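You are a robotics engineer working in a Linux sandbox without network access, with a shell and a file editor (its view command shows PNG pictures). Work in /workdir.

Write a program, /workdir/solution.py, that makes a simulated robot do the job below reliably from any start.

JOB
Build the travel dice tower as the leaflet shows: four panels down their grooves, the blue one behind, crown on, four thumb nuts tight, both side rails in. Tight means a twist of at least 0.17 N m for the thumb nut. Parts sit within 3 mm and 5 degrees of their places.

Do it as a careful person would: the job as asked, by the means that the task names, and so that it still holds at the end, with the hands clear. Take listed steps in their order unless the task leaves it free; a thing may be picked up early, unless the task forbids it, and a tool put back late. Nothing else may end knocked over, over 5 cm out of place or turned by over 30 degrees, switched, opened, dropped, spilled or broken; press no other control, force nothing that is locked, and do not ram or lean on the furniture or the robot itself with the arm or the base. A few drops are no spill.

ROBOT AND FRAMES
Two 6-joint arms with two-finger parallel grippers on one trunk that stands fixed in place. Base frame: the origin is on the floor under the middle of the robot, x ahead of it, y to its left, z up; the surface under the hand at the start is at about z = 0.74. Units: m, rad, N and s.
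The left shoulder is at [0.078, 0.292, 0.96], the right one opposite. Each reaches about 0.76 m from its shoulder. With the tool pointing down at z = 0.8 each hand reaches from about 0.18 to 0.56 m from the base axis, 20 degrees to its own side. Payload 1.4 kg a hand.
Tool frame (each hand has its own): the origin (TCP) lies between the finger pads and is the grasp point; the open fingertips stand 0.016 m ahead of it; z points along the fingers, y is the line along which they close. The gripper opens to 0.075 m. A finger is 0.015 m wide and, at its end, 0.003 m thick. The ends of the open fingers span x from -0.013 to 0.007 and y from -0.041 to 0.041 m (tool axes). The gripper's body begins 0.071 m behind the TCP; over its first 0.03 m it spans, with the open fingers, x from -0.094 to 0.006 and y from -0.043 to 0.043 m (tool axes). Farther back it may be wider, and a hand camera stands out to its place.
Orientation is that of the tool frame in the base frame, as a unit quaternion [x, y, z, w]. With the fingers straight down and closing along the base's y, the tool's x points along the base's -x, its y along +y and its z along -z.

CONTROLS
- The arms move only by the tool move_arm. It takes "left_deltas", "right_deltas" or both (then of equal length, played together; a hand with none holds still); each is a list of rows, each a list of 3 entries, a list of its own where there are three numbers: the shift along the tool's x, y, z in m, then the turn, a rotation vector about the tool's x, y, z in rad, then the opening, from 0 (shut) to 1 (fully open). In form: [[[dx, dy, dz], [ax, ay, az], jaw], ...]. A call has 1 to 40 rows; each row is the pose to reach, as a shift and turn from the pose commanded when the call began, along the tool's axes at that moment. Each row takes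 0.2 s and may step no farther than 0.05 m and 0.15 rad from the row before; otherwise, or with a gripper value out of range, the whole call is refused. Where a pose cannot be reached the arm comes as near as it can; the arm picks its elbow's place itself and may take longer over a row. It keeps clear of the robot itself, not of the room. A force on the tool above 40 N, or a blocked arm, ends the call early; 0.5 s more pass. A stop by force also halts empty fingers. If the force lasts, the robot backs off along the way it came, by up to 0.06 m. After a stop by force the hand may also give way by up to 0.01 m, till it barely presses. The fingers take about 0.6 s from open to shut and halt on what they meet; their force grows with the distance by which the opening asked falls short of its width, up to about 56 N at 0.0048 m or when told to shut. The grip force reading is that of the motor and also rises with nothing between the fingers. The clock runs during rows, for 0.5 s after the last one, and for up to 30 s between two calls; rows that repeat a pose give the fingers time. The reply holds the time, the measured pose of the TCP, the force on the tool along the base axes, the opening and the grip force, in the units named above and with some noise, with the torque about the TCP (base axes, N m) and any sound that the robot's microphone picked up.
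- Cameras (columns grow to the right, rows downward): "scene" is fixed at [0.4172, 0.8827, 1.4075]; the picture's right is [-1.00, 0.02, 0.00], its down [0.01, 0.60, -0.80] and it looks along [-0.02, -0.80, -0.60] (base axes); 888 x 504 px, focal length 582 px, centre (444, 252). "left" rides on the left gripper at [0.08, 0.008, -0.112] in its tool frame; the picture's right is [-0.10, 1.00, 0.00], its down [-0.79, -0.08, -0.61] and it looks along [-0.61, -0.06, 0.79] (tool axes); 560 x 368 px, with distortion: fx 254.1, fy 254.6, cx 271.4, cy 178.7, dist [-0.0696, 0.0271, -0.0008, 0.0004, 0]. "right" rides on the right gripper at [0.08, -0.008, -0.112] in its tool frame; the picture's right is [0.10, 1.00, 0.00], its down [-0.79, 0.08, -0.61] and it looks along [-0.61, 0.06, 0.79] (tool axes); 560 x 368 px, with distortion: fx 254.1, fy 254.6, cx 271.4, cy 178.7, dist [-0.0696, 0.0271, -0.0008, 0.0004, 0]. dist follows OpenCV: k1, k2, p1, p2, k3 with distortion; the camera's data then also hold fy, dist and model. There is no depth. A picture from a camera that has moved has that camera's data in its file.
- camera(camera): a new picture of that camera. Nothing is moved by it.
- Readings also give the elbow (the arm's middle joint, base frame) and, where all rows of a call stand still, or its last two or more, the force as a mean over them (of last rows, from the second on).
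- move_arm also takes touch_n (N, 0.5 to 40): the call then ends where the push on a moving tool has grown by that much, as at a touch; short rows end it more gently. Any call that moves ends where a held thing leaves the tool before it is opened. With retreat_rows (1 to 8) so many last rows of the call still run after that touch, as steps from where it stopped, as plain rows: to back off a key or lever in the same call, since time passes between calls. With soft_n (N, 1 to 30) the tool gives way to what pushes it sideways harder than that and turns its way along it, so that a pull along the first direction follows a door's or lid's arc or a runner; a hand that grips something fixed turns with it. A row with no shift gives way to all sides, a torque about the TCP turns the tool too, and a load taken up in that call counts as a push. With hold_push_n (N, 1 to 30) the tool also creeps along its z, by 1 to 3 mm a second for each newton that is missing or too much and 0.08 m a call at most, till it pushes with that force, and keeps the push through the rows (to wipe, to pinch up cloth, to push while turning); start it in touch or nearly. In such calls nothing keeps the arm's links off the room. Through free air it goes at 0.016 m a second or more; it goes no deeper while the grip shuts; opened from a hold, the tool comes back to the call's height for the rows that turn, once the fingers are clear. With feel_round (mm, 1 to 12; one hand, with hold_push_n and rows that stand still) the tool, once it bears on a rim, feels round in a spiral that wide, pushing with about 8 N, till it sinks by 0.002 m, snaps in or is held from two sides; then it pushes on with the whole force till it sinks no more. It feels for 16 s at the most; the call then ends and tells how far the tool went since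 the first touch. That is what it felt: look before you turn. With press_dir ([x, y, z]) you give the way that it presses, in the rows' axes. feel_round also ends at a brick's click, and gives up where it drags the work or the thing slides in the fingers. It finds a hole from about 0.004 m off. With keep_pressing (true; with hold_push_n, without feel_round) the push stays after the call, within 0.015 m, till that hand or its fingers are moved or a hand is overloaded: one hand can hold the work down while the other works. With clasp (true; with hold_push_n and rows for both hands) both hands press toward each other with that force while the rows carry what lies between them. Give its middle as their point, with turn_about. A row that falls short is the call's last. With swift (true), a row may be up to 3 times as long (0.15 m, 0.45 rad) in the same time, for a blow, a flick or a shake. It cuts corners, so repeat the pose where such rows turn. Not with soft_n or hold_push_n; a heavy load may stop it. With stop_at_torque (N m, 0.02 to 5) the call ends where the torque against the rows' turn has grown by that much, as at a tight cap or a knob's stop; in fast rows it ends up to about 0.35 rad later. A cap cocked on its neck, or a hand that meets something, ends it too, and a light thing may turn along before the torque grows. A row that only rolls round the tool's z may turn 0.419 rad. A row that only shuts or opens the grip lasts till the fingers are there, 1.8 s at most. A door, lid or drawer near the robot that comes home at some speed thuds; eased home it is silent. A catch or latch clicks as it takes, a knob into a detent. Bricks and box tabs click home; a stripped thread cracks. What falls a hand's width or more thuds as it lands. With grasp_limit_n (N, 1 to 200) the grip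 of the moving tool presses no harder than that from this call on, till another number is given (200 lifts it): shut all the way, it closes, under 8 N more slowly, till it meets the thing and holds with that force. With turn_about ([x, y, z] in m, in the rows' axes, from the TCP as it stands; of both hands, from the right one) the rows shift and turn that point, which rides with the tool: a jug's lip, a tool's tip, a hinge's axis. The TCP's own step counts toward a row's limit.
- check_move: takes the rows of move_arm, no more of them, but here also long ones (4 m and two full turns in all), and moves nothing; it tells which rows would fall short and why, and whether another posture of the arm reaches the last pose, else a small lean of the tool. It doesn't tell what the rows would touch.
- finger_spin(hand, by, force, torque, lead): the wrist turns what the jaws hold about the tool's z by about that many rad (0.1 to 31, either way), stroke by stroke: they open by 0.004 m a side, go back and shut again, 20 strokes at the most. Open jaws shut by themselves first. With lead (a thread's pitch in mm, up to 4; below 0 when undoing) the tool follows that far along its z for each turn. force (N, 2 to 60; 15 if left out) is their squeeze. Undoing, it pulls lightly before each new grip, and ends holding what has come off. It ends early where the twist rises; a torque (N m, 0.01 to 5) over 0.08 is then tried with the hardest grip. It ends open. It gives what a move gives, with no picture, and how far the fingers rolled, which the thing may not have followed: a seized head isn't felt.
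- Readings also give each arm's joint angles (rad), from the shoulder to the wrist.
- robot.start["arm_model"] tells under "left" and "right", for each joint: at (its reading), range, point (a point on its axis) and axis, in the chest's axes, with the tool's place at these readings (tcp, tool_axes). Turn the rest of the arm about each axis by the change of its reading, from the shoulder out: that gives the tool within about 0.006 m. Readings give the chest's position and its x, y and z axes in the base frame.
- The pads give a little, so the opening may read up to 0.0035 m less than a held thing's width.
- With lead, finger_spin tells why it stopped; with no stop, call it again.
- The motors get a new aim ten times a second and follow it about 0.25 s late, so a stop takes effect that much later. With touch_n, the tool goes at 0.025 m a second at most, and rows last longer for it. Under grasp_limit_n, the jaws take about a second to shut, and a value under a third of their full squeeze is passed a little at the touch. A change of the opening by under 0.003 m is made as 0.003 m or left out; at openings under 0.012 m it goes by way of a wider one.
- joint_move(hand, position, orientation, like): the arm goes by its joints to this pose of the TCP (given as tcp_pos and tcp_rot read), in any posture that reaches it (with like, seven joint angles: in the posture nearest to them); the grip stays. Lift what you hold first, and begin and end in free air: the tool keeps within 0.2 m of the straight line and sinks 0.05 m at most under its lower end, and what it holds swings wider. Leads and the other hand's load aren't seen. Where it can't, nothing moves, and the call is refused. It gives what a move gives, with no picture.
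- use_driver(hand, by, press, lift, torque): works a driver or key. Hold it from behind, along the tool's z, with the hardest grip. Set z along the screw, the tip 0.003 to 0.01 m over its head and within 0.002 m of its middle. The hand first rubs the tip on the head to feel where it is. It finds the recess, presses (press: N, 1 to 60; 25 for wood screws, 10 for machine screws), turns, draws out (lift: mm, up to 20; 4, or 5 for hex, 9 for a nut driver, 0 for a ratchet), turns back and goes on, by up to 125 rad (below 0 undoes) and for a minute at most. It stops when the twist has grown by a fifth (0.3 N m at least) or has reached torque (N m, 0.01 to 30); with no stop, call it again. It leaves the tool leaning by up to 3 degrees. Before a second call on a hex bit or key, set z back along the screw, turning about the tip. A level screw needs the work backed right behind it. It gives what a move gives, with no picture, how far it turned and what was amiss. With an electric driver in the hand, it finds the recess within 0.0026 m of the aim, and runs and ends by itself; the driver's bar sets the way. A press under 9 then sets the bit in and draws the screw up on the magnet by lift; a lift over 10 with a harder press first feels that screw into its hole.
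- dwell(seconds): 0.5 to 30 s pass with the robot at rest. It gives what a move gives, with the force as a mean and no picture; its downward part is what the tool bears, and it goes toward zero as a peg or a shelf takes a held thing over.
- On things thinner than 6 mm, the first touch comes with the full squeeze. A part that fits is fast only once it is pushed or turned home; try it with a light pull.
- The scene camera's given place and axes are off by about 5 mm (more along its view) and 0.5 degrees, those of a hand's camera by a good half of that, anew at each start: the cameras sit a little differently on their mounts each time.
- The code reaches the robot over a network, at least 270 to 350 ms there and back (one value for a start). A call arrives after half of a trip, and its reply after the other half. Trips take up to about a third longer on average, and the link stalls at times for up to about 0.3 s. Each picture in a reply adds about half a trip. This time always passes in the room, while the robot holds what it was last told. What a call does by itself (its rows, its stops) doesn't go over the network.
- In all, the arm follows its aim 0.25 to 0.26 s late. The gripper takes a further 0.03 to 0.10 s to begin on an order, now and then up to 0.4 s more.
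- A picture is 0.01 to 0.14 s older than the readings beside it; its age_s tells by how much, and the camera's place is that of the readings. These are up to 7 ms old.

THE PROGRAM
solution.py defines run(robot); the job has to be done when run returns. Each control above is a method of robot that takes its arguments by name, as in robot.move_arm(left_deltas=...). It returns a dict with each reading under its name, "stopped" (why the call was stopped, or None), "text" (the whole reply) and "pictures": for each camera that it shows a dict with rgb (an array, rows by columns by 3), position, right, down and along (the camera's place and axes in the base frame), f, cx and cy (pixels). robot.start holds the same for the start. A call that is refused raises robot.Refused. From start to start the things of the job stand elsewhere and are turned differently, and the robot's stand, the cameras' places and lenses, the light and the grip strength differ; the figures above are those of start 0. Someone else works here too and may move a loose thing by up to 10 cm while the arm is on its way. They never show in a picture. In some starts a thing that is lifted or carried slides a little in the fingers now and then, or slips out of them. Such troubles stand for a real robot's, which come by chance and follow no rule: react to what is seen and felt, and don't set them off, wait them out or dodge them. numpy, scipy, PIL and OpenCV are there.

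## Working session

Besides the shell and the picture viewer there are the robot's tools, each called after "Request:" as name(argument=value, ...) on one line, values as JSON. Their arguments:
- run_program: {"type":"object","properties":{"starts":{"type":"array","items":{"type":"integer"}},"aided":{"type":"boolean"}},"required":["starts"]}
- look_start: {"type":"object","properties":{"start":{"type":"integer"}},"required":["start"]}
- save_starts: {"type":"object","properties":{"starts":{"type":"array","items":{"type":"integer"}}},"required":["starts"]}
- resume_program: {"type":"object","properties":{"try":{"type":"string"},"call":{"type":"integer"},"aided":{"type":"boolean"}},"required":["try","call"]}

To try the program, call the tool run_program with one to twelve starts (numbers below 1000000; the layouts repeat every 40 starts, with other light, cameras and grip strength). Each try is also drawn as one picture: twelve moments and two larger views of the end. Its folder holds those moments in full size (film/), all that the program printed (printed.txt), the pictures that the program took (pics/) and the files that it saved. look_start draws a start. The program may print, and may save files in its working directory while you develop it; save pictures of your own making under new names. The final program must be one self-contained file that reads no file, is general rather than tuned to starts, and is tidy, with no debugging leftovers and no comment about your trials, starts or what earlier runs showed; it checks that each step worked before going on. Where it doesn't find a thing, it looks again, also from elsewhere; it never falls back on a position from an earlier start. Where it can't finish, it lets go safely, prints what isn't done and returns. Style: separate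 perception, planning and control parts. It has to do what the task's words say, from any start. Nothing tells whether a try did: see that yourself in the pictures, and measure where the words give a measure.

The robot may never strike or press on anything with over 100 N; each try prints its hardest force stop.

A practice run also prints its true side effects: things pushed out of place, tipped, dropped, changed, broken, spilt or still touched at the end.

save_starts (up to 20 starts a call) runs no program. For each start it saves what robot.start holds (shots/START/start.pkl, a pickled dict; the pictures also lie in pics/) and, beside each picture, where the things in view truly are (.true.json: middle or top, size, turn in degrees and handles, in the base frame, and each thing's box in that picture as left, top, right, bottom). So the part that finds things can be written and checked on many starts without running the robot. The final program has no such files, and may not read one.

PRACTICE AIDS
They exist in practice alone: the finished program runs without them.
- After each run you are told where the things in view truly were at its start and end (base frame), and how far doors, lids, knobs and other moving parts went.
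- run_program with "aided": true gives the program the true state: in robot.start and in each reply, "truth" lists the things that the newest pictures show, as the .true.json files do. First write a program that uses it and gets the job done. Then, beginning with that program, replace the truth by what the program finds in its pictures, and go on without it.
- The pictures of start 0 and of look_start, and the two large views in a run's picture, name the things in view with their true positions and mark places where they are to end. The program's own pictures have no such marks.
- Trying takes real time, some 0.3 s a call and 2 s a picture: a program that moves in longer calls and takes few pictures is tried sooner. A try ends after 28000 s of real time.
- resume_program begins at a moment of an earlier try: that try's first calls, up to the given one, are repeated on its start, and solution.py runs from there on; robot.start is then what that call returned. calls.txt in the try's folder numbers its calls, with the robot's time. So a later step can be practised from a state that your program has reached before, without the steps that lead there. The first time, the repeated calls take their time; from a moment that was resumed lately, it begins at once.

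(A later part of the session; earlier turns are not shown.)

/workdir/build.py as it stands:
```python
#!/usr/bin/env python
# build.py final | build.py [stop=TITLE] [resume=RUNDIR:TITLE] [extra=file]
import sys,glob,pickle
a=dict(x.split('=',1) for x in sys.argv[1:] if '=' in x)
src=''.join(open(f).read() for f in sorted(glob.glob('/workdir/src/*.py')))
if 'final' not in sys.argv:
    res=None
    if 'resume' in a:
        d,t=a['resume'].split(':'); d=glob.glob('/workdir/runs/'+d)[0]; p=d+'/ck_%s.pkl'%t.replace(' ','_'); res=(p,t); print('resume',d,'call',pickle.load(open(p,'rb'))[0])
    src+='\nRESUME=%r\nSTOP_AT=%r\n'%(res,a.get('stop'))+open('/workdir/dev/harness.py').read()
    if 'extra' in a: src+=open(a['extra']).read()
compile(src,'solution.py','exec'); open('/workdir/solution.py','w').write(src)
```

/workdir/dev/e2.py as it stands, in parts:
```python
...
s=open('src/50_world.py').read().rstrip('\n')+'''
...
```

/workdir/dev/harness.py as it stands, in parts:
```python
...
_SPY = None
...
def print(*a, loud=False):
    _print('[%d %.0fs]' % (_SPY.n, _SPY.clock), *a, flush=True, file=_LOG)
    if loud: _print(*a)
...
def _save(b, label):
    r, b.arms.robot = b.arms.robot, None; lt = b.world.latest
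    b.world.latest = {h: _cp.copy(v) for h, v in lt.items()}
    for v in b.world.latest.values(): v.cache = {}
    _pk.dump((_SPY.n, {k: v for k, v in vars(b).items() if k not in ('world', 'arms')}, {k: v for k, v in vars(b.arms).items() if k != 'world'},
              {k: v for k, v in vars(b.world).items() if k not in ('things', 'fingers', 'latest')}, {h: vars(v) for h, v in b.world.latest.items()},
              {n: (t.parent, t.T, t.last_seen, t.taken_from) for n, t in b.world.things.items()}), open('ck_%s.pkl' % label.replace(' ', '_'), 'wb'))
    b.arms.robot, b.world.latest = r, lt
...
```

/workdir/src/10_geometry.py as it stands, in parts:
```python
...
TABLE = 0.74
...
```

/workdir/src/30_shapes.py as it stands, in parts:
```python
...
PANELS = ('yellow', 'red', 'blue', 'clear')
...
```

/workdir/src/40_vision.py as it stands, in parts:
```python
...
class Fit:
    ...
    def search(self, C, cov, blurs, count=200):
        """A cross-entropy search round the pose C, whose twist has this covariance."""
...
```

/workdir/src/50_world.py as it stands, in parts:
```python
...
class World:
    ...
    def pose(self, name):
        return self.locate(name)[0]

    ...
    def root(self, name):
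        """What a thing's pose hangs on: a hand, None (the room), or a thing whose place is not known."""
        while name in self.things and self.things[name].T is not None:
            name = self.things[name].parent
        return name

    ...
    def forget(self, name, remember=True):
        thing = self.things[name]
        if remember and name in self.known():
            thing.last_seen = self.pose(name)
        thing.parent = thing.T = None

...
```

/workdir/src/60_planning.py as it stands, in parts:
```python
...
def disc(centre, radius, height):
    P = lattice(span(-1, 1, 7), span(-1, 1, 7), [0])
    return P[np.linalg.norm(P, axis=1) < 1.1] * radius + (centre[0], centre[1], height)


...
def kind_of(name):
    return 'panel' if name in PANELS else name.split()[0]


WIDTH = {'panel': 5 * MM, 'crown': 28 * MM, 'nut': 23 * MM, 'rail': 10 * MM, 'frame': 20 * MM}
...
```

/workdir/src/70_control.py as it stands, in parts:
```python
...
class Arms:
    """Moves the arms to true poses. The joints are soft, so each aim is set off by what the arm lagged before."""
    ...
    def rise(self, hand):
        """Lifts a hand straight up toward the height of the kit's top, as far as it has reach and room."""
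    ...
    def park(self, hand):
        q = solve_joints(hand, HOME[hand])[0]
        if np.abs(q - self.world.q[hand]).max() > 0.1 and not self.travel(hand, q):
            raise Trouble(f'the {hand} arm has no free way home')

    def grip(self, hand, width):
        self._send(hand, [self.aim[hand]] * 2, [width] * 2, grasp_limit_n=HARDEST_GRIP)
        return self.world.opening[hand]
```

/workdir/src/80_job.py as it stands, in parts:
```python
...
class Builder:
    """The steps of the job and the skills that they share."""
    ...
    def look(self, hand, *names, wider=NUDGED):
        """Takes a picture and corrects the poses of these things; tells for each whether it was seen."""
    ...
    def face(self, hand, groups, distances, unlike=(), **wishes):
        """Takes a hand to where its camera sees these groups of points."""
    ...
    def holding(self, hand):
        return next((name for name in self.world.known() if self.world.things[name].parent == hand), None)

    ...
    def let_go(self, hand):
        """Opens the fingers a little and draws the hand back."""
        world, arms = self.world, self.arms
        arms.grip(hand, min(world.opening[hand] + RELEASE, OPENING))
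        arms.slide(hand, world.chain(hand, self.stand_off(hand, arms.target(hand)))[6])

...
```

View /workdir/v/m.png

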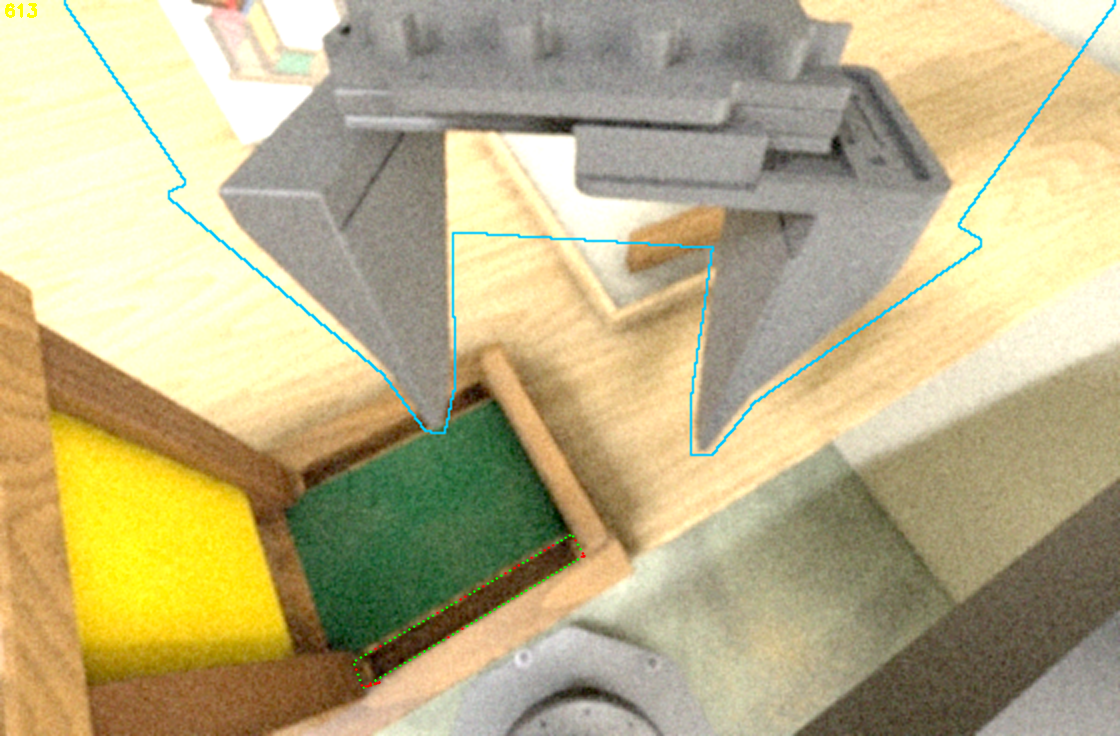

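```bash
cd /workdir && cat > dev/x_pdrop.py <<'E'

# ---- dev: drop one panel, then the crown or a rail, and take pictures of them
import re as _re
_S = int(_re.search(r'start(\d+)', _os.getcwd())[1]); _rng = np.random.default_rng(_S)
_K = _S // 1000 % 100            # 1000*k + layout: which panel, and in which row
_PANEL = PANELS[_K % 4]; _ROW = (0, 3, 8, 14)[_K // 4 % 4]
_OTHER = 'crown' if _K % 3 == 0 else 'rail 1'
_TRUE = {'yellow': 'yellow', 'red': 'red panel', 'blue': 'blue', 'clear': 'clear', 'crown': 'crown', 'rail 1': 'rail'}
_steps = Builder.steps
Builder.steps = lambda b: [s for s in _steps(b) if s[1] in (None, 'frame', _OTHER) + PANELS[:_K % 4 + 1]]
class _Dropped(Exception): pass
_send = Arms._send; _lifted = {}
def _send2(a, hand, aims, jaws, detour=0.0, **o):
    name = _SPY.b.holding(hand)
    if name in (_PANEL, _OTHER) and len(aims) > 3 and _lifted.get(name, 0) < 9:
        _lifted[name] = _lifted.get(name, 0) + 1
        if _ROW == 0 or _lifted[name] == 2:
            _lifted[name] = 9; k = len(aims) - 2 if _ROW == 0 else min(_ROW if name in PANELS else _ROW // 2 + 1, len(aims) - 3)
            w = WIDTH[kind_of(name)] + 0.004
            try: _send(a, hand, aims[:k + 3], list(jaws[:k - 1]) + [w] * 4, detour, **o)
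            except Trouble: pass
            raise _Dropped()
    _send(a, hand, aims, jaws, detour, **o)
Arms._send = _send2
_fit = Builder.fit_part
def _fit2(b, name):
    try: _fit(b, name)
    except _Dropped:
        w = b.world; hand = w.root(name); at = w.pose(name)[:3, 3]; w.forget(name); b.arms.grip(hand, 0.02); b.let_go(hand); b.arms.rise(hand)
        _save(b, 'dropped ' + name); eyes = []
        for k in range(4):
            T = [x for x in _SPY.truth or [] if _TRUE[name] in x['name']]
            c = min((np.array(x['centre']) for x in T), key=lambda c: np.linalg.norm(c[:2] - at[:2])) if T and k else at
            w.charted = False
            try: eyes.append(b.face(hand, [disc(c, 0.08 if k else 0.14, TABLE + 0.03)], (0.25, 0.33) if k else (0.33, 0.42), eyes, steep=0.4))
            except Trouble as e: print(e)
            b.look(hand, 'frame', 'stand', 'tray')
        b.arms.park(hand); w.charted = True
        print('DROPPED', name, 'row', _ROW, 'call', _SPY.n, at.round(3), [(x['name'][-5:], x['centre'], x['tilt']) for x in _SPY.truth or [] if _TRUE[name] in x['name'] or x['tilt'] > 5], loud=True)
Builder.fit_part = _fit2
E
python build.py extra=dev/x_pdrop.py; python -c "
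for k,l in zip([0,1,2,3,4,5,6,7,8,10,11,14],[21,22,23,24,27,29,32,34,36,37,38,18]): print(1000*k+(l-1000*k)%40+40*3,end=', ')"
```

```text
141, 1142, 2143, 3144, 4147, 5149, 6152, 7154, 8156, 10157, 11158, 14138, 
```

Request:
run_program(starts=[141,1142,2143,3144,4147,5149,6152,7154,8156,10157,11158,14138], aided=true)

```text
start 141: the program ran to its end; ended at 268 s after 94 calls; force stops 0; side effects: none; picture: runs/029_start141/film.png
truly, at the start (base frame, m): tower frame middle [0.393, 0.057, 0.827], turned -17.0 degrees; short yellow panel middle [0.366, 0.378, 0.798], turned -78.0 degrees; clear panel middle [0.414, 0.27, 0.815], turned -78.0 degrees; blue panel middle [0.474, 0.401, 0.815], turned -78.0 degrees; tall red panel middle [0.473, 0.282, 0.814], turned -78.0 degrees; square crown middle [0.465, -0.171, 0.752], turned -78.0 degrees; side rail middle [0.399, -0.302, 0.761], turned -78.0 degrees; side rail middle [0.373, -0.179, 0.761], turned -78.0 degrees; thumb nut middle [0.524, -0.259, 0.753], turned -78.0 degrees; thumb nut middle [0.536, -0.314, 0.753], turned -78.0 degrees; thumb nut middle [0.467, -0.271, 0.753], turned -78.0 degrees; thumb nut middle [0.479, -0.326, 0.753], turned -78.0 degrees; panel stand middle [0.432, 0.333, 0.753], turned -78.0 degrees; fittings tray middle [0.455, -0.226, 0.746], turned -78.0 degrees
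truly, at the end (base frame, m): tower frame middle [0.304, 0.036, 0.827], turned -90.0 degrees; short yellow panel middle [0.366, 0.379, 0.798], turned -78.0 degrees; clear panel middle [0.414, 0.27, 0.815], turned -78.0 degrees; blue panel middle [0.474, 0.401, 0.815], turned -78.0 degrees; tall red panel middle [0.472, 0.282, 0.814], turned -78.0 degrees; square crown middle [0.461, -0.172, 0.752], turned -78.0 degrees; side rail middle [0.399, -0.302, 0.761], turned -78.0 degrees; side rail middle [0.373, -0.179, 0.761], turned -78.0 degrees; thumb nut middle [0.524, -0.259, 0.753], turned -78.0 degrees; thumb nut middle [0.536, -0.314, 0.753], turned -78.0 degrees; thumb nut middle [0.467, -0.271, 0.753], turned -78.0 degrees; thumb nut middle [0.479, -0.326, 0.753], turned -78.0 degrees; panel stand middle [0.432, 0.333, 0.753], turned -78.0 degrees; fittings tray middle [0.455, -0.226, 0.746], turned -78.0 degrees
DROPPED yellow row 0 call 74 [0.382 0.382 0.778] [('panel', [0.366, 0.379, 0.798], 2)]
DROPPED crown row 0 call 94 [ 0.455 -0.171  0.774] [('crown', [0.461, -0.172, 0.752], 0)]
ALL DONE

start 1142: the program ran to its end; ended at 257 s after 91 calls; force stops 0; side effects: none; picture: runs/029_start1142/film.png
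truly, at the start (base frame, m): tower frame middle [0.343, 0.068, 0.827], turned -44.0 degrees; short yellow panel middle [0.332, 0.396, 0.798], turned -85.0 degrees; clear panel middle [0.367, 0.283, 0.815], turned -85.0 degrees; blue panel middle [0.442, 0.406, 0.815], turned -85.0 degrees; tall red panel middle [0.426, 0.288, 0.814], turned -85.0 degrees; square crown middle [0.418, -0.178, 0.752], turned -92.0 degrees; side rail middle [0.322, -0.289, 0.761], turned -92.0 degrees; side rail middle [0.327, -0.163, 0.761], turned -92.0 degrees; thumb nut middle [0.463, -0.262, 0.753], turned -1.0 degrees; thumb nut middle [0.451, -0.334, 0.753], turned -92.0 degrees; thumb nut middle [0.396, -0.276, 0.753], turned -92.0 degrees; thumb nut middle [0.393, -0.332, 0.753], turned -92.0 degrees; panel stand middle [0.392, 0.343, 0.753], turned -85.0 degrees; fittings tray middle [0.394, -0.229, 0.746], turned -92.0 degrees; red t-shirt middle [0.594, 0.627, 0.79], its own corners (two of the hem, then the upper outer ends) [[0.551, 0.528, 0.746], [0.569, 0.56, 0.745], [0.634, 0.53, 0.774], [0.619, 0.53, 0.748]], the middle of its top edge [0.616, 0.685, 0.823], 12% lying open; washing basket middle [0.6, 0.63, 0.782], turned -180.0 degrees
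truly, at the end (base frame, m): tower frame middle [0.284, 0.055, 0.827], turned -90.0 degrees; short yellow panel middle [0.284, 0.089, 0.841], turned 180.0 degrees; clear panel middle [0.367, 0.283, 0.815], turned -85.0 degrees; blue panel middle [0.442, 0.406, 0.815], turned -85.0 degrees; tall red panel middle [0.426, 0.288, 0.814], turned -85.0 degrees; square crown middle [0.418, -0.178, 0.752], turned -92.0 degrees; side rail middle [0.322, -0.289, 0.761], turned -92.0 degrees; side rail middle [0.327, -0.163, 0.761], turned -92.0 degrees; thumb nut middle [0.463, -0.262, 0.753], turned -1.0 degrees; thumb nut middle [0.451, -0.334, 0.753], turned -92.0 degrees; thumb nut middle [0.393, -0.332, 0.753], turned -92.0 degrees; panel stand middle [0.392, 0.343, 0.753], turned -85.0 degrees; fittings tray middle [0.394, -0.229, 0.746], turned -92.0 degrees; red t-shirt middle [0.594, 0.627, 0.79], its own corners (two of the hem, then the upper outer ends) [[0.551, 0.528, 0.746], [0.569, 0.56, 0.745], [0.634, 0.53, 0.774], [0.619, 0.53, 0.748]], the middle of its top edge [0.616, 0.685, 0.823], 12% lying open
fit the red KeyError('tilt')

start 2143: the program ran to its end; ended at 349 s after 123 calls; force stops 0; side effects: none; picture: runs/029_start2143/film.png
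truly, at the start (base frame, m): tower frame middle [0.427, -0.007, 0.827], turned 148.0 degrees; short yellow panel middle [0.363, 0.311, 0.798], turned -91.0 degrees; clear panel middle [0.386, 0.194, 0.815], turned -91.0 degrees; blue panel middle [0.473, 0.309, 0.815], turned -91.0 degrees; tall red panel middle [0.446, 0.193, 0.814], turned -91.0 degrees; square crown middle [0.476, -0.283, 0.752], turned -87.0 degrees; side rail middle [0.384, -0.388, 0.761], turned -88.0 degrees; side rail middle [0.381, -0.262, 0.761], turned -88.0 degrees; thumb nut middle [0.515, -0.368, 0.753], turned -88.0 degrees; thumb nut middle [0.516, -0.424, 0.753], turned -88.0 degrees; thumb nut middle [0.457, -0.37, 0.753], turned -88.0 degrees; thumb nut middle [0.458, -0.426, 0.753], turned -88.0 degrees; panel stand middle [0.417, 0.252, 0.753], turned -91.0 degrees; fittings tray middle [0.452, -0.323, 0.746], turned -88.0 degrees; red t-shirt middle [0.644, 0.526, 0.79], its own corners (two of the hem, then the upper outer ends) [[0.601, 0.428, 0.746], [0.619, 0.46, 0.745], [0.684, 0.43, 0.774], [0.669, 0.43, 0.748]], the middle of its top edge [0.666, 0.584, 0.823], 12% lying open; washing basket middle [0.65, 0.53, 0.782], turned 180.0 degrees
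truly, at the end (base frame, m): tower frame middle [0.304, -0.043, 0.827], turned -90.0 degrees; short yellow panel middle [0.304, -0.009, 0.841], turned 180.0 degrees; clear panel middle [0.386, 0.194, 0.815], turned -91.0 degrees; blue panel middle [0.473, 0.309, 0.815], turned -91.0 degrees; tall red panel middle [0.304, 0.033, 0.825], turned 0.0 degrees; square crown middle [0.476, -0.283, 0.752], turned -87.0 degrees; side rail middle [0.384, -0.388, 0.761], turned -88.0 degrees; side rail middle [0.381, -0.262, 0.761], turned -88.0 degrees; thumb nut middle [0.515, -0.368, 0.753], turned -88.0 degrees; thumb nut middle [0.516, -0.424, 0.753], turned -88.0 degrees; thumb nut middle [0.457, -0.37, 0.753], turned -88.0 degrees; thumb nut middle [0.458, -0.426, 0.753], turned -88.0 degrees; panel stand middle [0.417, 0.252, 0.753], turned -91.0 degrees; fittings tray middle [0.452, -0.323, 0.746], turned -88.0 degrees; red t-shirt middle [0.644, 0.526, 0.79], its own corners (two of the hem, then the upper outer ends) [[0.601, 0.428, 0.746], [0.619, 0.46, 0.745], [0.684, 0.43, 0.774], [0.669, 0.43, 0.748]], the middle of its top edge [0.666, 0.584, 0.823], 12% lying open
fit the blue KeyError('tilt')

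start 3144: the program ran to its end; ended at 441 s after 158 calls; force stops 0; side effects: none; picture: runs/029_start3144/film.png
truly, at the start (base frame, m): tower frame middle [0.368, 0.077, 0.827], turned -72.0 degrees; short yellow panel middle [0.335, 0.408, 0.798], turned -90.0 degrees; clear panel middle [0.36, 0.292, 0.815], turned -90.0 degrees; blue panel middle [0.445, 0.408, 0.815], turned -90.0 degrees; tall red panel middle [0.419, 0.292, 0.814], turned -90.0 degrees; square crown middle [0.416, -0.175, 0.752], turned -94.0 degrees; side rail middle [0.316, -0.283, 0.761], turned -94.0 degrees; side rail middle [0.325, -0.157, 0.761], turned -94.0 degrees; thumb nut middle [0.448, -0.276, 0.753], turned -94.0 degrees; thumb nut middle [0.443, -0.332, 0.753], turned -94.0 degrees; thumb nut middle [0.402, -0.263, 0.753], turned -121.0 degrees; thumb nut middle [0.386, -0.328, 0.753], turned -94.0 degrees; fittings tray middle [0.39, -0.225, 0.746], turned -94.0 degrees; panel stand middle [0.39, 0.35, 0.753], turned -90.0 degrees; travel tower leaflet middle [0.684, -0.158, 0.873], turned -100.0 degrees
truly, at the end (base frame, m): tower frame middle [0.283, 0.058, 0.827], turned -90.0 degrees; short yellow panel middle [0.284, 0.092, 0.841], turned 180.0 degrees; clear panel middle [0.36, 0.292, 0.815], turned -90.0 degrees; blue panel middle [0.329, 0.113, 0.825], turned 90.0 degrees; tall red panel middle [0.284, 0.134, 0.825], turned 0.0 degrees; square crown middle [0.416, -0.175, 0.752], turned -94.0 degrees; side rail middle [0.316, -0.283, 0.761], turned -94.0 degrees; thumb nut middle [0.448, -0.276, 0.753], turned -94.0 degrees; thumb nut middle [0.443, -0.332, 0.753], turned -94.0 degrees; thumb nut middle [0.402, -0.263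, 0.753], turned -121.0 degrees; thumb nut middle [0.386, -0.328, 0.753], turned -94.0 degrees; panel stand middle [0.39, 0.35, 0.753], turned -90.0 degrees; fittings tray middle [0.39, -0.225, 0.746], turned -94.0 degrees; travel tower leaflet middle [0.684, -0.158, 0.873], turned -100.0 degrees; red t-shirt middle [0.594, 0.626, 0.79], its own corners (two of the hem, then the upper outer ends) [[0.551, 0.528, 0.746], [0.569, 0.56, 0.745], [0.634, 0.53, 0.774], [0.619, 0.53, 0.748]], the middle of its top edge [0.616, 0.684, 0.823], 12% lying open
fit the clear KeyError('tilt')

start 4147: the program ran to its end; ended at 264 s after 89 calls; force stops 0; side effects: none; picture: runs/029_start4147/film.png
truly, at the start (base frame, m): tower frame middle [0.483, 0.084, 0.827], turned -76.0 degrees; short yellow panel middle [0.347, 0.408, 0.798], turned -89.0 degrees; clear panel middle [0.373, 0.293, 0.815], turned -89.0 degrees; blue panel middle [0.457, 0.409, 0.815], turned -89.0 degrees; tall red panel middle [0.433, 0.293, 0.814], turned -89.0 degrees; square crown middle [0.478, -0.16, 0.752], turned -88.0 degrees; side rail middle [0.39, -0.278, 0.761], turned -88.0 degrees; side rail middle [0.385, -0.152, 0.761], turned -88.0 degrees; thumb nut middle [0.52, -0.257, 0.753], turned -88.0 degrees; thumb nut middle [0.538, -0.324, 0.753], turned -122.0 degrees; thumb nut middle [0.462, -0.259, 0.753], turned -88.0 degrees; thumb nut middle [0.464, -0.315, 0.753], turned -88.0 degrees; panel stand middle [0.403, 0.351, 0.753], turned -89.0 degrees; fittings tray middle [0.458, -0.212, 0.746], turned -88.0 degrees
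truly, at the end (base frame, m): tower frame middle [0.307, 0.065, 0.827], turned -90.0 degrees; short yellow panel middle [0.347, 0.409, 0.798], turned -89.0 degrees; clear panel middle [0.373, 0.293, 0.815], turned -89.0 degrees; blue panel middle [0.457, 0.409, 0.815], turned -89.0 degrees; tall red panel middle [0.433, 0.293, 0.814], turned -89.0 degrees; square crown middle [0.478, -0.16, 0.752], turned -88.0 degrees; side rail middle [0.39, -0.278, 0.761], turned -88.0 degrees; side rail middle [0.383, -0.152, 0.761], turned -88.0 degrees; thumb nut middle [0.52, -0.257, 0.753], turned -88.0 degrees; thumb nut middle [0.538, -0.324, 0.753], turned -122.0 degrees; thumb nut middle [0.462, -0.259, 0.753], turned -88.0 degrees; thumb nut middle [0.464, -0.315, 0.753], turned -88.0 degrees; panel stand middle [0.403, 0.351, 0.753], turned -89.0 degrees; fittings tray middle [0.458, -0.212, 0.746], turned -88.0 degrees
DROPPED yellow row 3 call 67 [0.387 0.391 0.901] [('panel', [0.347, 0.409, 0.798], 2)]
DROPPED rail 1 row 3 call 89 [ 0.364 -0.088  0.816] [(' rail', [0.39, -0.278, 0.761], 0), (' rail', [0.383, -0.152, 0.761], 0)]
ALL DONE

start 5149: the program ran to its end; ended at 313 s after 116 calls; force stops 0; side effects: none; picture: runs/029_start5149/film.png
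truly, at the start (base frame, m): tower frame middle [0.408, 0.075, 0.827], turned 129.0 degrees; short yellow panel middle [0.385, 0.408, 0.798], turned -90.0 degrees; clear panel middle [0.41, 0.292, 0.815], turned -90.0 degrees; blue panel middle [0.495, 0.408, 0.815], turned -90.0 degrees; tall red panel middle [0.469, 0.292, 0.814], turned -90.0 degrees; square crown middle [0.479, -0.17, 0.752], turned -91.0 degrees; side rail middle [0.385, -0.283, 0.761], turned -91.0 degrees; side rail middle [0.387, -0.157, 0.761], turned -91.0 degrees; thumb nut middle [0.516, -0.269, 0.753], turned -91.0 degrees; thumb nut middle [0.528, -0.312, 0.753], turned -166.0 degrees; thumb nut middle [0.458, -0.268, 0.753], turned -91.0 degrees; thumb nut middle [0.457, -0.324, 0.753], turned -91.0 degrees; panel stand middle [0.44, 0.35, 0.753], turned -90.0 degrees; fittings tray middle [0.456, -0.221, 0.746], turned -91.0 degrees
truly, at the end (base frame, m): tower frame middle [0.31, 0.06, 0.827], turned -89.0 degrees; short yellow panel middle [0.309, 0.094, 0.841], turned -179.0 degrees; clear panel middle [0.408, 0.292, 0.815], turned -90.0 degrees; blue panel middle [0.495, 0.408, 0.815], turned -90.0 degrees; tall red panel middle [0.445, 0.284, 0.813], turned -90.0 degrees; square crown middle [0.479, -0.17, 0.752], turned -91.0 degrees; side rail middle [0.385, -0.283, 0.761], turned -91.0 degrees; side rail middle [0.387, -0.157, 0.761], turned -91.0 degrees; thumb nut middle [0.516, -0.269, 0.753], turned -91.0 degrees; thumb nut middle [0.528, -0.312, 0.753], turned -166.0 degrees; thumb nut middle [0.458, -0.268, 0.753], turned -91.0 degrees; thumb nut middle [0.457, -0.324, 0.753], turned -91.0 degrees; panel stand middle [0.44, 0.35, 0.753], turned -90.0 degrees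; fittings tray middle [0.456, -0.221, 0.746], turned -91.0 degrees
DROPPED red row 3 call 94 [0.451 0.271 0.889] [('panel', [0.445, 0.284, 0.813], 30)]
DROPPED rail 1 row 3 call 116 [ 0.378 -0.255  0.854] [('panel', [0.445, 0.284, 0.813], 30), (' rail', [0.385, -0.283, 0.761], 0), (' rail', [0.387, -0.157, 0.761], 0)]
ALL DONE

start 6152: the program ran to its end; ended at 381 s after 146 calls; force stops 0; side effects: none; picture: runs/029_start6152/film.png
truly, at the start (base frame, m): tower frame middle [0.464, 0.041, 0.827], turned 135.0 degrees; short yellow panel middle [0.417, 0.365, 0.798], turned -90.0 degrees; clear panel middle [0.443, 0.249, 0.815], turned -90.0 degrees; blue panel middle [0.527, 0.366, 0.815], turned -90.0 degrees; tall red panel middle [0.502, 0.249, 0.814], turned -90.0 degrees; square crown middle [0.536, -0.212, 0.752], turned -95.0 degrees; side rail middle [0.435, -0.318, 0.761], turned -95.0 degrees; side rail middle [0.446, -0.193, 0.761], turned -95.0 degrees; thumb nut middle [0.567, -0.314, 0.753], turned -95.0 degrees; thumb nut middle [0.562, -0.37, 0.753], turned -95.0 degrees; thumb nut middle [0.509, -0.309, 0.753], turned -95.0 degrees; thumb nut middle [0.504, -0.364, 0.753], turned -95.0 degrees; panel stand middle [0.473, 0.307, 0.753], turned -90.0 degrees; fittings tray middle [0.51, -0.262, 0.746], turned -95.0 degrees
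truly, at the end (base frame, m): tower frame middle [0.377, 0.019, 0.827], turned -80.0 degrees; short yellow panel middle [0.371, 0.053, 0.841], turned -170.0 degrees; clear panel middle [0.443, 0.249, 0.815], turned -90.0 degrees; blue panel middle [0.595, 0.32, 0.76], turned -108.0 degrees; tall red panel middle [0.364, 0.094, 0.825], turned 10.0 degrees; square crown middle [0.532, -0.212, 0.752], turned -95.0 degrees; side rail middle [0.435, -0.318, 0.761], turned -95.0 degrees; side rail middle [0.446, -0.193, 0.761], turned -95.0 degrees; thumb nut middle [0.567, -0.314, 0.753], turned -95.0 degrees; thumb nut middle [0.562, -0.37, 0.753], turned -95.0 degrees; thumb nut middle [0.509, -0.309, 0.753], turned -95.0 degrees; thumb nut middle [0.504, -0.364, 0.753], turned -95.0 degrees; panel stand middle [0.473, 0.307, 0.753], turned -90.0 degrees; fittings tray middle [0.51, -0.262, 0.746], turned -95.0 degrees
DROPPED blue row 3 call 123 [0.525 0.307 0.794] [('panel', [0.595, 0.32, 0.76], 103)]
DROPPED crown row 3 call 146 [ 0.531 -0.209  0.913] [('panel', [0.595, 0.32, 0.76], 103), ('crown', [0.532, -0.212, 0.752], 0)]
ALL DONE

start 7154: the program ran to its end; ended at 548 s after 207 calls; force stops 0; side effects: none; picture: runs/029_start7154/film.png
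truly, at the start (base frame, m): tower frame middle [0.474, 0.053, 0.827], turned -172.0 degrees; short yellow panel middle [0.415, 0.38, 0.798], turned -82.0 degrees; clear panel middle [0.455, 0.268, 0.815], turned -82.0 degrees; blue panel middle [0.524, 0.395, 0.815], turned -82.0 degrees; tall red panel middle [0.514, 0.277, 0.814], turned -82.0 degrees; square crown middle [0.518, -0.179, 0.752], turned -86.0 degrees; side rail middle [0.435, -0.301, 0.761], turned -86.0 degrees; side rail middle [0.426, -0.175, 0.761], turned -86.0 degrees; thumb nut middle [0.564, -0.275, 0.753], turned -86.0 degrees; thumb nut middle [0.567, -0.349, 0.753], turned 133.0 degrees; thumb nut middle [0.507, -0.279, 0.753], turned -86.0 degrees; thumb nut middle [0.511, -0.335, 0.753], turned -86.0 degrees; panel stand middle [0.477, 0.33, 0.753], turned -82.0 degrees; fittings tray middle [0.5, -0.233, 0.746], turned -86.0 degrees
truly, at the end (base frame, m): tower frame middle [0.382, 0.055, 0.827], turned -98.0 degrees; short yellow panel middle [0.387, 0.089, 0.841], turned 172.0 degrees; clear panel middle [0.404, 0.374, 0.768], turned -176.0 degrees; blue panel middle [0.434, 0.102, 0.825], turned 82.0 degrees; tall red panel middle [0.393, 0.13, 0.825], turned -8.0 degrees; square crown middle [0.518, -0.179, 0.752], turned -86.0 degrees; side rail middle [0.439, -0.3, 0.761], turned -86.0 degrees; side rail middle [0.426, -0.175, 0.761], turned -86.0 degrees; thumb nut middle [0.564, -0.275, 0.753], turned -86.0 degrees; thumb nut middle [0.567, -0.349, 0.753], turned 133.0 degrees; thumb nut middle [0.507, -0.279, 0.753], turned -86.0 degrees; thumb nut middle [0.511, -0.335, 0.753], turned -86.0 degrees; panel stand middle [0.477, 0.33, 0.753], turned -82.0 degrees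; fittings tray middle [0.5, -0.233, 0.746], turned -86.0 degrees
DROPPED clear row 3 call 185 [0.447 0.23  0.885] [('panel', [0.404, 0.374, 0.768], 90)]
DROPPED rail 1 row 3 call 207 [ 0.428 -0.314  0.925] [('panel', [0.404, 0.374, 0.768], 90), (' rail', [0.439, -0.3, 0.761], 0), (' rail', [0.426, -0.175, 0.761], 0)]
ALL DONE

start 8156: the program ran to its end; ended at 322 s after 113 calls; force stops 0; side effects: none; picture: runs/029_start8156/film.png
truly, at the start (base frame, m): tower frame middle [0.517, 0.03, 0.827], turned -174.0 degrees; short yellow panel middle [0.42, 0.333, 0.798], turned -82.0 degrees; clear panel middle [0.461, 0.222, 0.815], turned -82.0 degrees; blue panel middle [0.529, 0.349, 0.815], turned -82.0 degrees; tall red panel middle [0.52, 0.23, 0.814], turned -82.0 degrees; square crown middle [0.517, -0.226, 0.752], turned -89.0 degrees; side rail middle [0.428, -0.343, 0.761], turned -89.0 degrees; side rail middle [0.425, -0.217, 0.761], turned -89.0 degrees; thumb nut middle [0.559, -0.324, 0.753], turned -89.0 degrees; thumb nut middle [0.56, -0.38, 0.753], turned -89.0 degrees; thumb nut middle [0.501, -0.325, 0.753], turned -89.0 degrees; thumb nut middle [0.49, -0.395, 0.753], turned -57.0 degrees; fittings tray middle [0.497, -0.278, 0.746], turned -89.0 degrees; panel stand middle [0.482, 0.284, 0.753], turned -82.0 degrees
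truly, at the end (base frame, m): tower frame middle [0.378, 0.006, 0.827], turned -80.0 degrees; short yellow panel middle [0.363, 0.314, 0.759], turned 22.0 degrees; clear panel middle [0.461, 0.221, 0.815], turned -82.0 degrees; blue panel middle [0.529, 0.349, 0.815], turned -82.0 degrees; tall red panel middle [0.52, 0.23, 0.814], turned -82.0 degrees; square crown middle [0.517, -0.226, 0.752], turned -89.0 degrees; side rail middle [0.428, -0.343, 0.761], turned -89.0 degrees; side rail middle [0.408, -0.18, 0.765], turned -86.0 degrees; thumb nut middle [0.559, -0.324, 0.753], turned -89.0 degrees; thumb nut middle [0.56, -0.38, 0.753], turned -89.0 degrees; thumb nut middle [0.501, -0.325, 0.753], turned -89.0 degrees; thumb nut middle [0.49, -0.395, 0.753], turned -57.0 degrees; panel stand middle [0.482, 0.284, 0.753], turned -82.0 degrees; fittings tray middle [0.497, -0.278, 0.746], turned -89.0 degrees
DROPPED yellow row 8 call 90 [0.5   0.514 1.126] [('panel', [0.363, 0.314, 0.759], 105)]
DROPPED rail 1 row 8 call 113 [ 0.38  -0.094  0.8  ] [('panel', [0.363, 0.314, 0.759], 105), (' rail', [0.428, -0.343, 0.761], 0), (' rail', [0.408, -0.18, 0.765], 5)]
ALL DONE

start 10157: the program ran to its end; ended at 374 s after 133 calls; force stops 0; side effects: none; picture: runs/029_start10157/film.png
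truly, at the start (base frame, m): tower frame middle [0.414, -0.018, 0.827], turned -11.0 degrees; short yellow panel middle [0.284, 0.339, 0.798], turned -85.0 degrees; clear panel middle [0.318, 0.225, 0.815], turned -85.0 degrees; blue panel middle [0.394, 0.348, 0.815], turned -85.0 degrees; tall red panel middle [0.378, 0.23, 0.814], turned -85.0 degrees; square crown middle [0.419, -0.229, 0.752], turned -93.0 degrees; side rail middle [0.313, -0.35, 0.761], turned 80.0 degrees; side rail middle [0.328, -0.213, 0.761], turned -93.0 degrees; thumb nut middle [0.453, -0.329, 0.753], turned -93.0 degrees; thumb nut middle [0.451, -0.385, 0.753], turned -93.0 degrees; thumb nut middle [0.395, -0.327, 0.753], turned -93.0 degrees; thumb nut middle [0.393, -0.383, 0.753], turned -93.0 degrees; fittings tray middle [0.395, -0.28, 0.746], turned -93.0 degrees; panel stand middle [0.344, 0.286, 0.753], turned -85.0 degrees; travel tower leaflet middle [0.686, -0.243, 0.873], turned -83.0 degrees; red t-shirt middle [0.594, 0.576, 0.79], its own corners (two of the hem, then the upper outer ends) [[0.551, 0.478, 0.746], [0.569, 0.51, 0.745], [0.634, 0.48, 0.774], [0.619, 0.48, 0.748]], the middle of its top edge [0.616, 0.634, 0.823], 12% lying open
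truly, at the end (base frame, m): tower frame middle [0.302, 0.007, 0.827], turned -89.0 degrees; short yellow panel middle [0.302, 0.041, 0.841], turned -179.0 degrees; clear panel middle [0.318, 0.225, 0.815], turned -85.0 degrees; blue panel middle [0.464, 0.1, 0.742], turned 93.0 degrees; tall red panel middle [0.301, 0.082, 0.825], turned 1.0 degrees; square crown middle [0.419, -0.229, 0.752], turned -93.0 degrees; side rail middle [0.313, -0.35, 0.761], turned 80.0 degrees; side rail middle [0.328, -0.213, 0.761], turned -93.0 degrees; thumb nut middle [0.453, -0.329, 0.753], turned -93.0 degrees; thumb nut middle [0.451, -0.385, 0.753], turned -93.0 degrees; thumb nut middle [0.395, -0.327, 0.753], turned -93.0 degrees; thumb nut middle [0.393, -0.383, 0.753], turned -93.0 degrees; panel stand middle [0.344, 0.286, 0.753], turned -85.0 degrees; fittings tray middle [0.395, -0.28, 0.746], turned -93.0 degrees; red t-shirt middle [0.594, 0.576, 0.79], its own corners (two of the hem, then the upper outer ends) [[0.551, 0.478, 0.746], [0.569, 0.51, 0.745], [0.634, 0.48, 0.774], [0.619, 0.48, 0.748]], the middle of its top edge [0.616, 0.634, 0.823], 12% lying open; washing basket middle [0.6, 0.58, 0.782], turned 180.0 degrees
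fit the blue KeyError('tilt')

start 11158: the program ran to its end; ended at 455 s after 169 calls; force stops 0; side effects: none; picture: runs/029_start11158/film.png
truly, at the start (base frame, m): tower frame middle [0.379, -0.023, 0.827], turned -66.0 degrees; short yellow panel middle [0.374, 0.31, 0.798], turned -91.0 degrees; clear panel middle [0.396, 0.193, 0.815], turned -91.0 degrees; blue panel middle [0.484, 0.307, 0.815], turned -91.0 degrees; tall red panel middle [0.456, 0.192, 0.814], turned -91.0 degrees; square crown middle [0.463, -0.278, 0.752], turned -93.0 degrees; side rail middle [0.364, -0.388, 0.761], turned -93.0 degrees; side rail middle [0.371, -0.262, 0.761], turned -93.0 degrees; thumb nut middle [0.509, -0.369, 0.753], turned -106.0 degrees; thumb nut middle [0.501, -0.441, 0.753], turned -63.0 degrees; thumb nut middle [0.446, -0.365, 0.753], turned 10.0 degrees; thumb nut middle [0.435, -0.432, 0.753], turned -93.0 degrees; fittings tray middle [0.438, -0.329, 0.746], turned -93.0 degrees; panel stand middle [0.428, 0.25, 0.753], turned -91.0 degrees; travel tower leaflet middle [0.72, -0.236, 0.873], turned -99.0 degrees; red t-shirt middle [0.644, 0.526, 0.79], its own corners (two of the hem, then the upper outer ends) [[0.601, 0.428, 0.746], [0.619, 0.46, 0.745], [0.684, 0.43, 0.774], [0.669, 0.43, 0.748]], the middle of its top edge [0.666, 0.584, 0.823], 12% lying open
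truly, at the end (base frame, m): tower frame middle [0.302, -0.014, 0.827], turned -88.0 degrees; short yellow panel middle [0.302, 0.02, 0.841], turned -178.0 degrees; clear panel middle [0.296, 0.48, 0.779], turned -170.0 degrees; blue panel middle [0.346, 0.042, 0.825], turned 92.0 degrees; tall red panel middle [0.3, 0.062, 0.825], turned 2.0 degrees; square crown middle [0.463, -0.278, 0.752], turned -93.0 degrees; side rail middle [0.364, -0.388, 0.761], turned -93.0 degrees; side rail middle [0.371, -0.262, 0.761], turned -93.0 degrees; thumb nut middle [0.509, -0.369, 0.753], turned -106.0 degrees; thumb nut middle [0.501, -0.441, 0.753], turned -63.0 degrees; thumb nut middle [0.446, -0.365, 0.753], turned 10.0 degrees; thumb nut middle [0.435, -0.432, 0.753], turned -93.0 degrees; panel stand middle [0.428, 0.25, 0.753], turned -91.0 degrees; fittings tray middle [0.438, -0.329, 0.746], turned -93.0 degrees; red t-shirt middle [0.644, 0.526, 0.79], its own corners (two of the hem, then the upper outer ends) [[0.601, 0.428, 0.746], [0.619, 0.46, 0.745], [0.684, 0.43, 0.774], [0.669, 0.43, 0.748]], the middle of its top edge [0.666, 0.584, 0.823], 12% lying open
fit the clear KeyError('tilt')

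start 14138: the program ran to its end; ended at 341 s after 125 calls; force stops 0; side effects: none; picture: runs/029_start14138/film.png
truly, at the start (base frame, m): tower frame middle [0.378, -0.038, 0.827], turned -141.0 degrees; short yellow panel middle [0.307, 0.282, 0.798], turned -83.0 degrees; clear panel middle [0.346, 0.17, 0.815], turned -83.0 degrees; blue panel middle [0.416, 0.296, 0.815], turned -83.0 degrees; tall red panel middle [0.405, 0.177, 0.814], turned -83.0 degrees; square crown middle [0.422, -0.273, 0.752], turned -90.0 degrees; side rail middle [0.33, -0.388, 0.761], turned -90.0 degrees; side rail middle [0.33, -0.262, 0.761], turned -90.0 degrees; thumb nut middle [0.461, -0.372, 0.753], turned -90.0 degrees; thumb nut middle [0.461, -0.428, 0.753], turned -90.0 degrees; thumb nut middle [0.403, -0.372, 0.753], turned -90.0 degrees; thumb nut middle [0.412, -0.445, 0.753], turned -29.0 degrees; fittings tray middle [0.4, -0.325, 0.746], turned -90.0 degrees; panel stand middle [0.369, 0.231, 0.753], turned -83.0 degrees; travel tower leaflet middle [0.701, -0.268, 0.873], turned -76.0 degrees
truly, at the end (base frame, m): tower frame middle [0.293, -0.028, 0.827], turned -89.0 degrees; short yellow panel middle [0.293, 0.006, 0.841], turned -179.0 degrees; clear panel middle [0.346, 0.17, 0.815], turned -83.0 degrees; blue panel middle [0.391, -0.092, 0.779], turned -173.0 degrees; tall red panel middle [0.292, 0.047, 0.825], turned 1.0 degrees; square crown middle [0.422, -0.273, 0.752], turned -90.0 degrees; side rail middle [0.33, -0.388, 0.761], turned -90.0 degrees; side rail middle [0.33, -0.262, 0.761], turned -90.0 degrees; thumb nut middle [0.461, -0.372, 0.753], turned -90.0 degrees; thumb nut middle [0.461, -0.428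, 0.753], turned -90.0 degrees; thumb nut middle [0.403, -0.372, 0.753], turned -90.0 degrees; thumb nut middle [0.412, -0.445, 0.753], turned -29.0 degrees; fittings tray middle [0.4, -0.325, 0.746], turned -90.0 degrees; panel stand middle [0.369, 0.231, 0.753], turned -83.0 degrees; red t-shirt middle [0.594, 0.526, 0.79], its own corners (two of the hem, then the upper outer ends) [[0.551, 0.428, 0.746], [0.569, 0.46, 0.745], [0.634, 0.43, 0.774], [0.619, 0.43, 0.748]], the middle of its top edge [0.616, 0.584, 0.823], 12% lying open; washing basket middle [0.6, 0.53, 0.782], turned 180.0 degrees
fit the blue KeyError('tilt')
```

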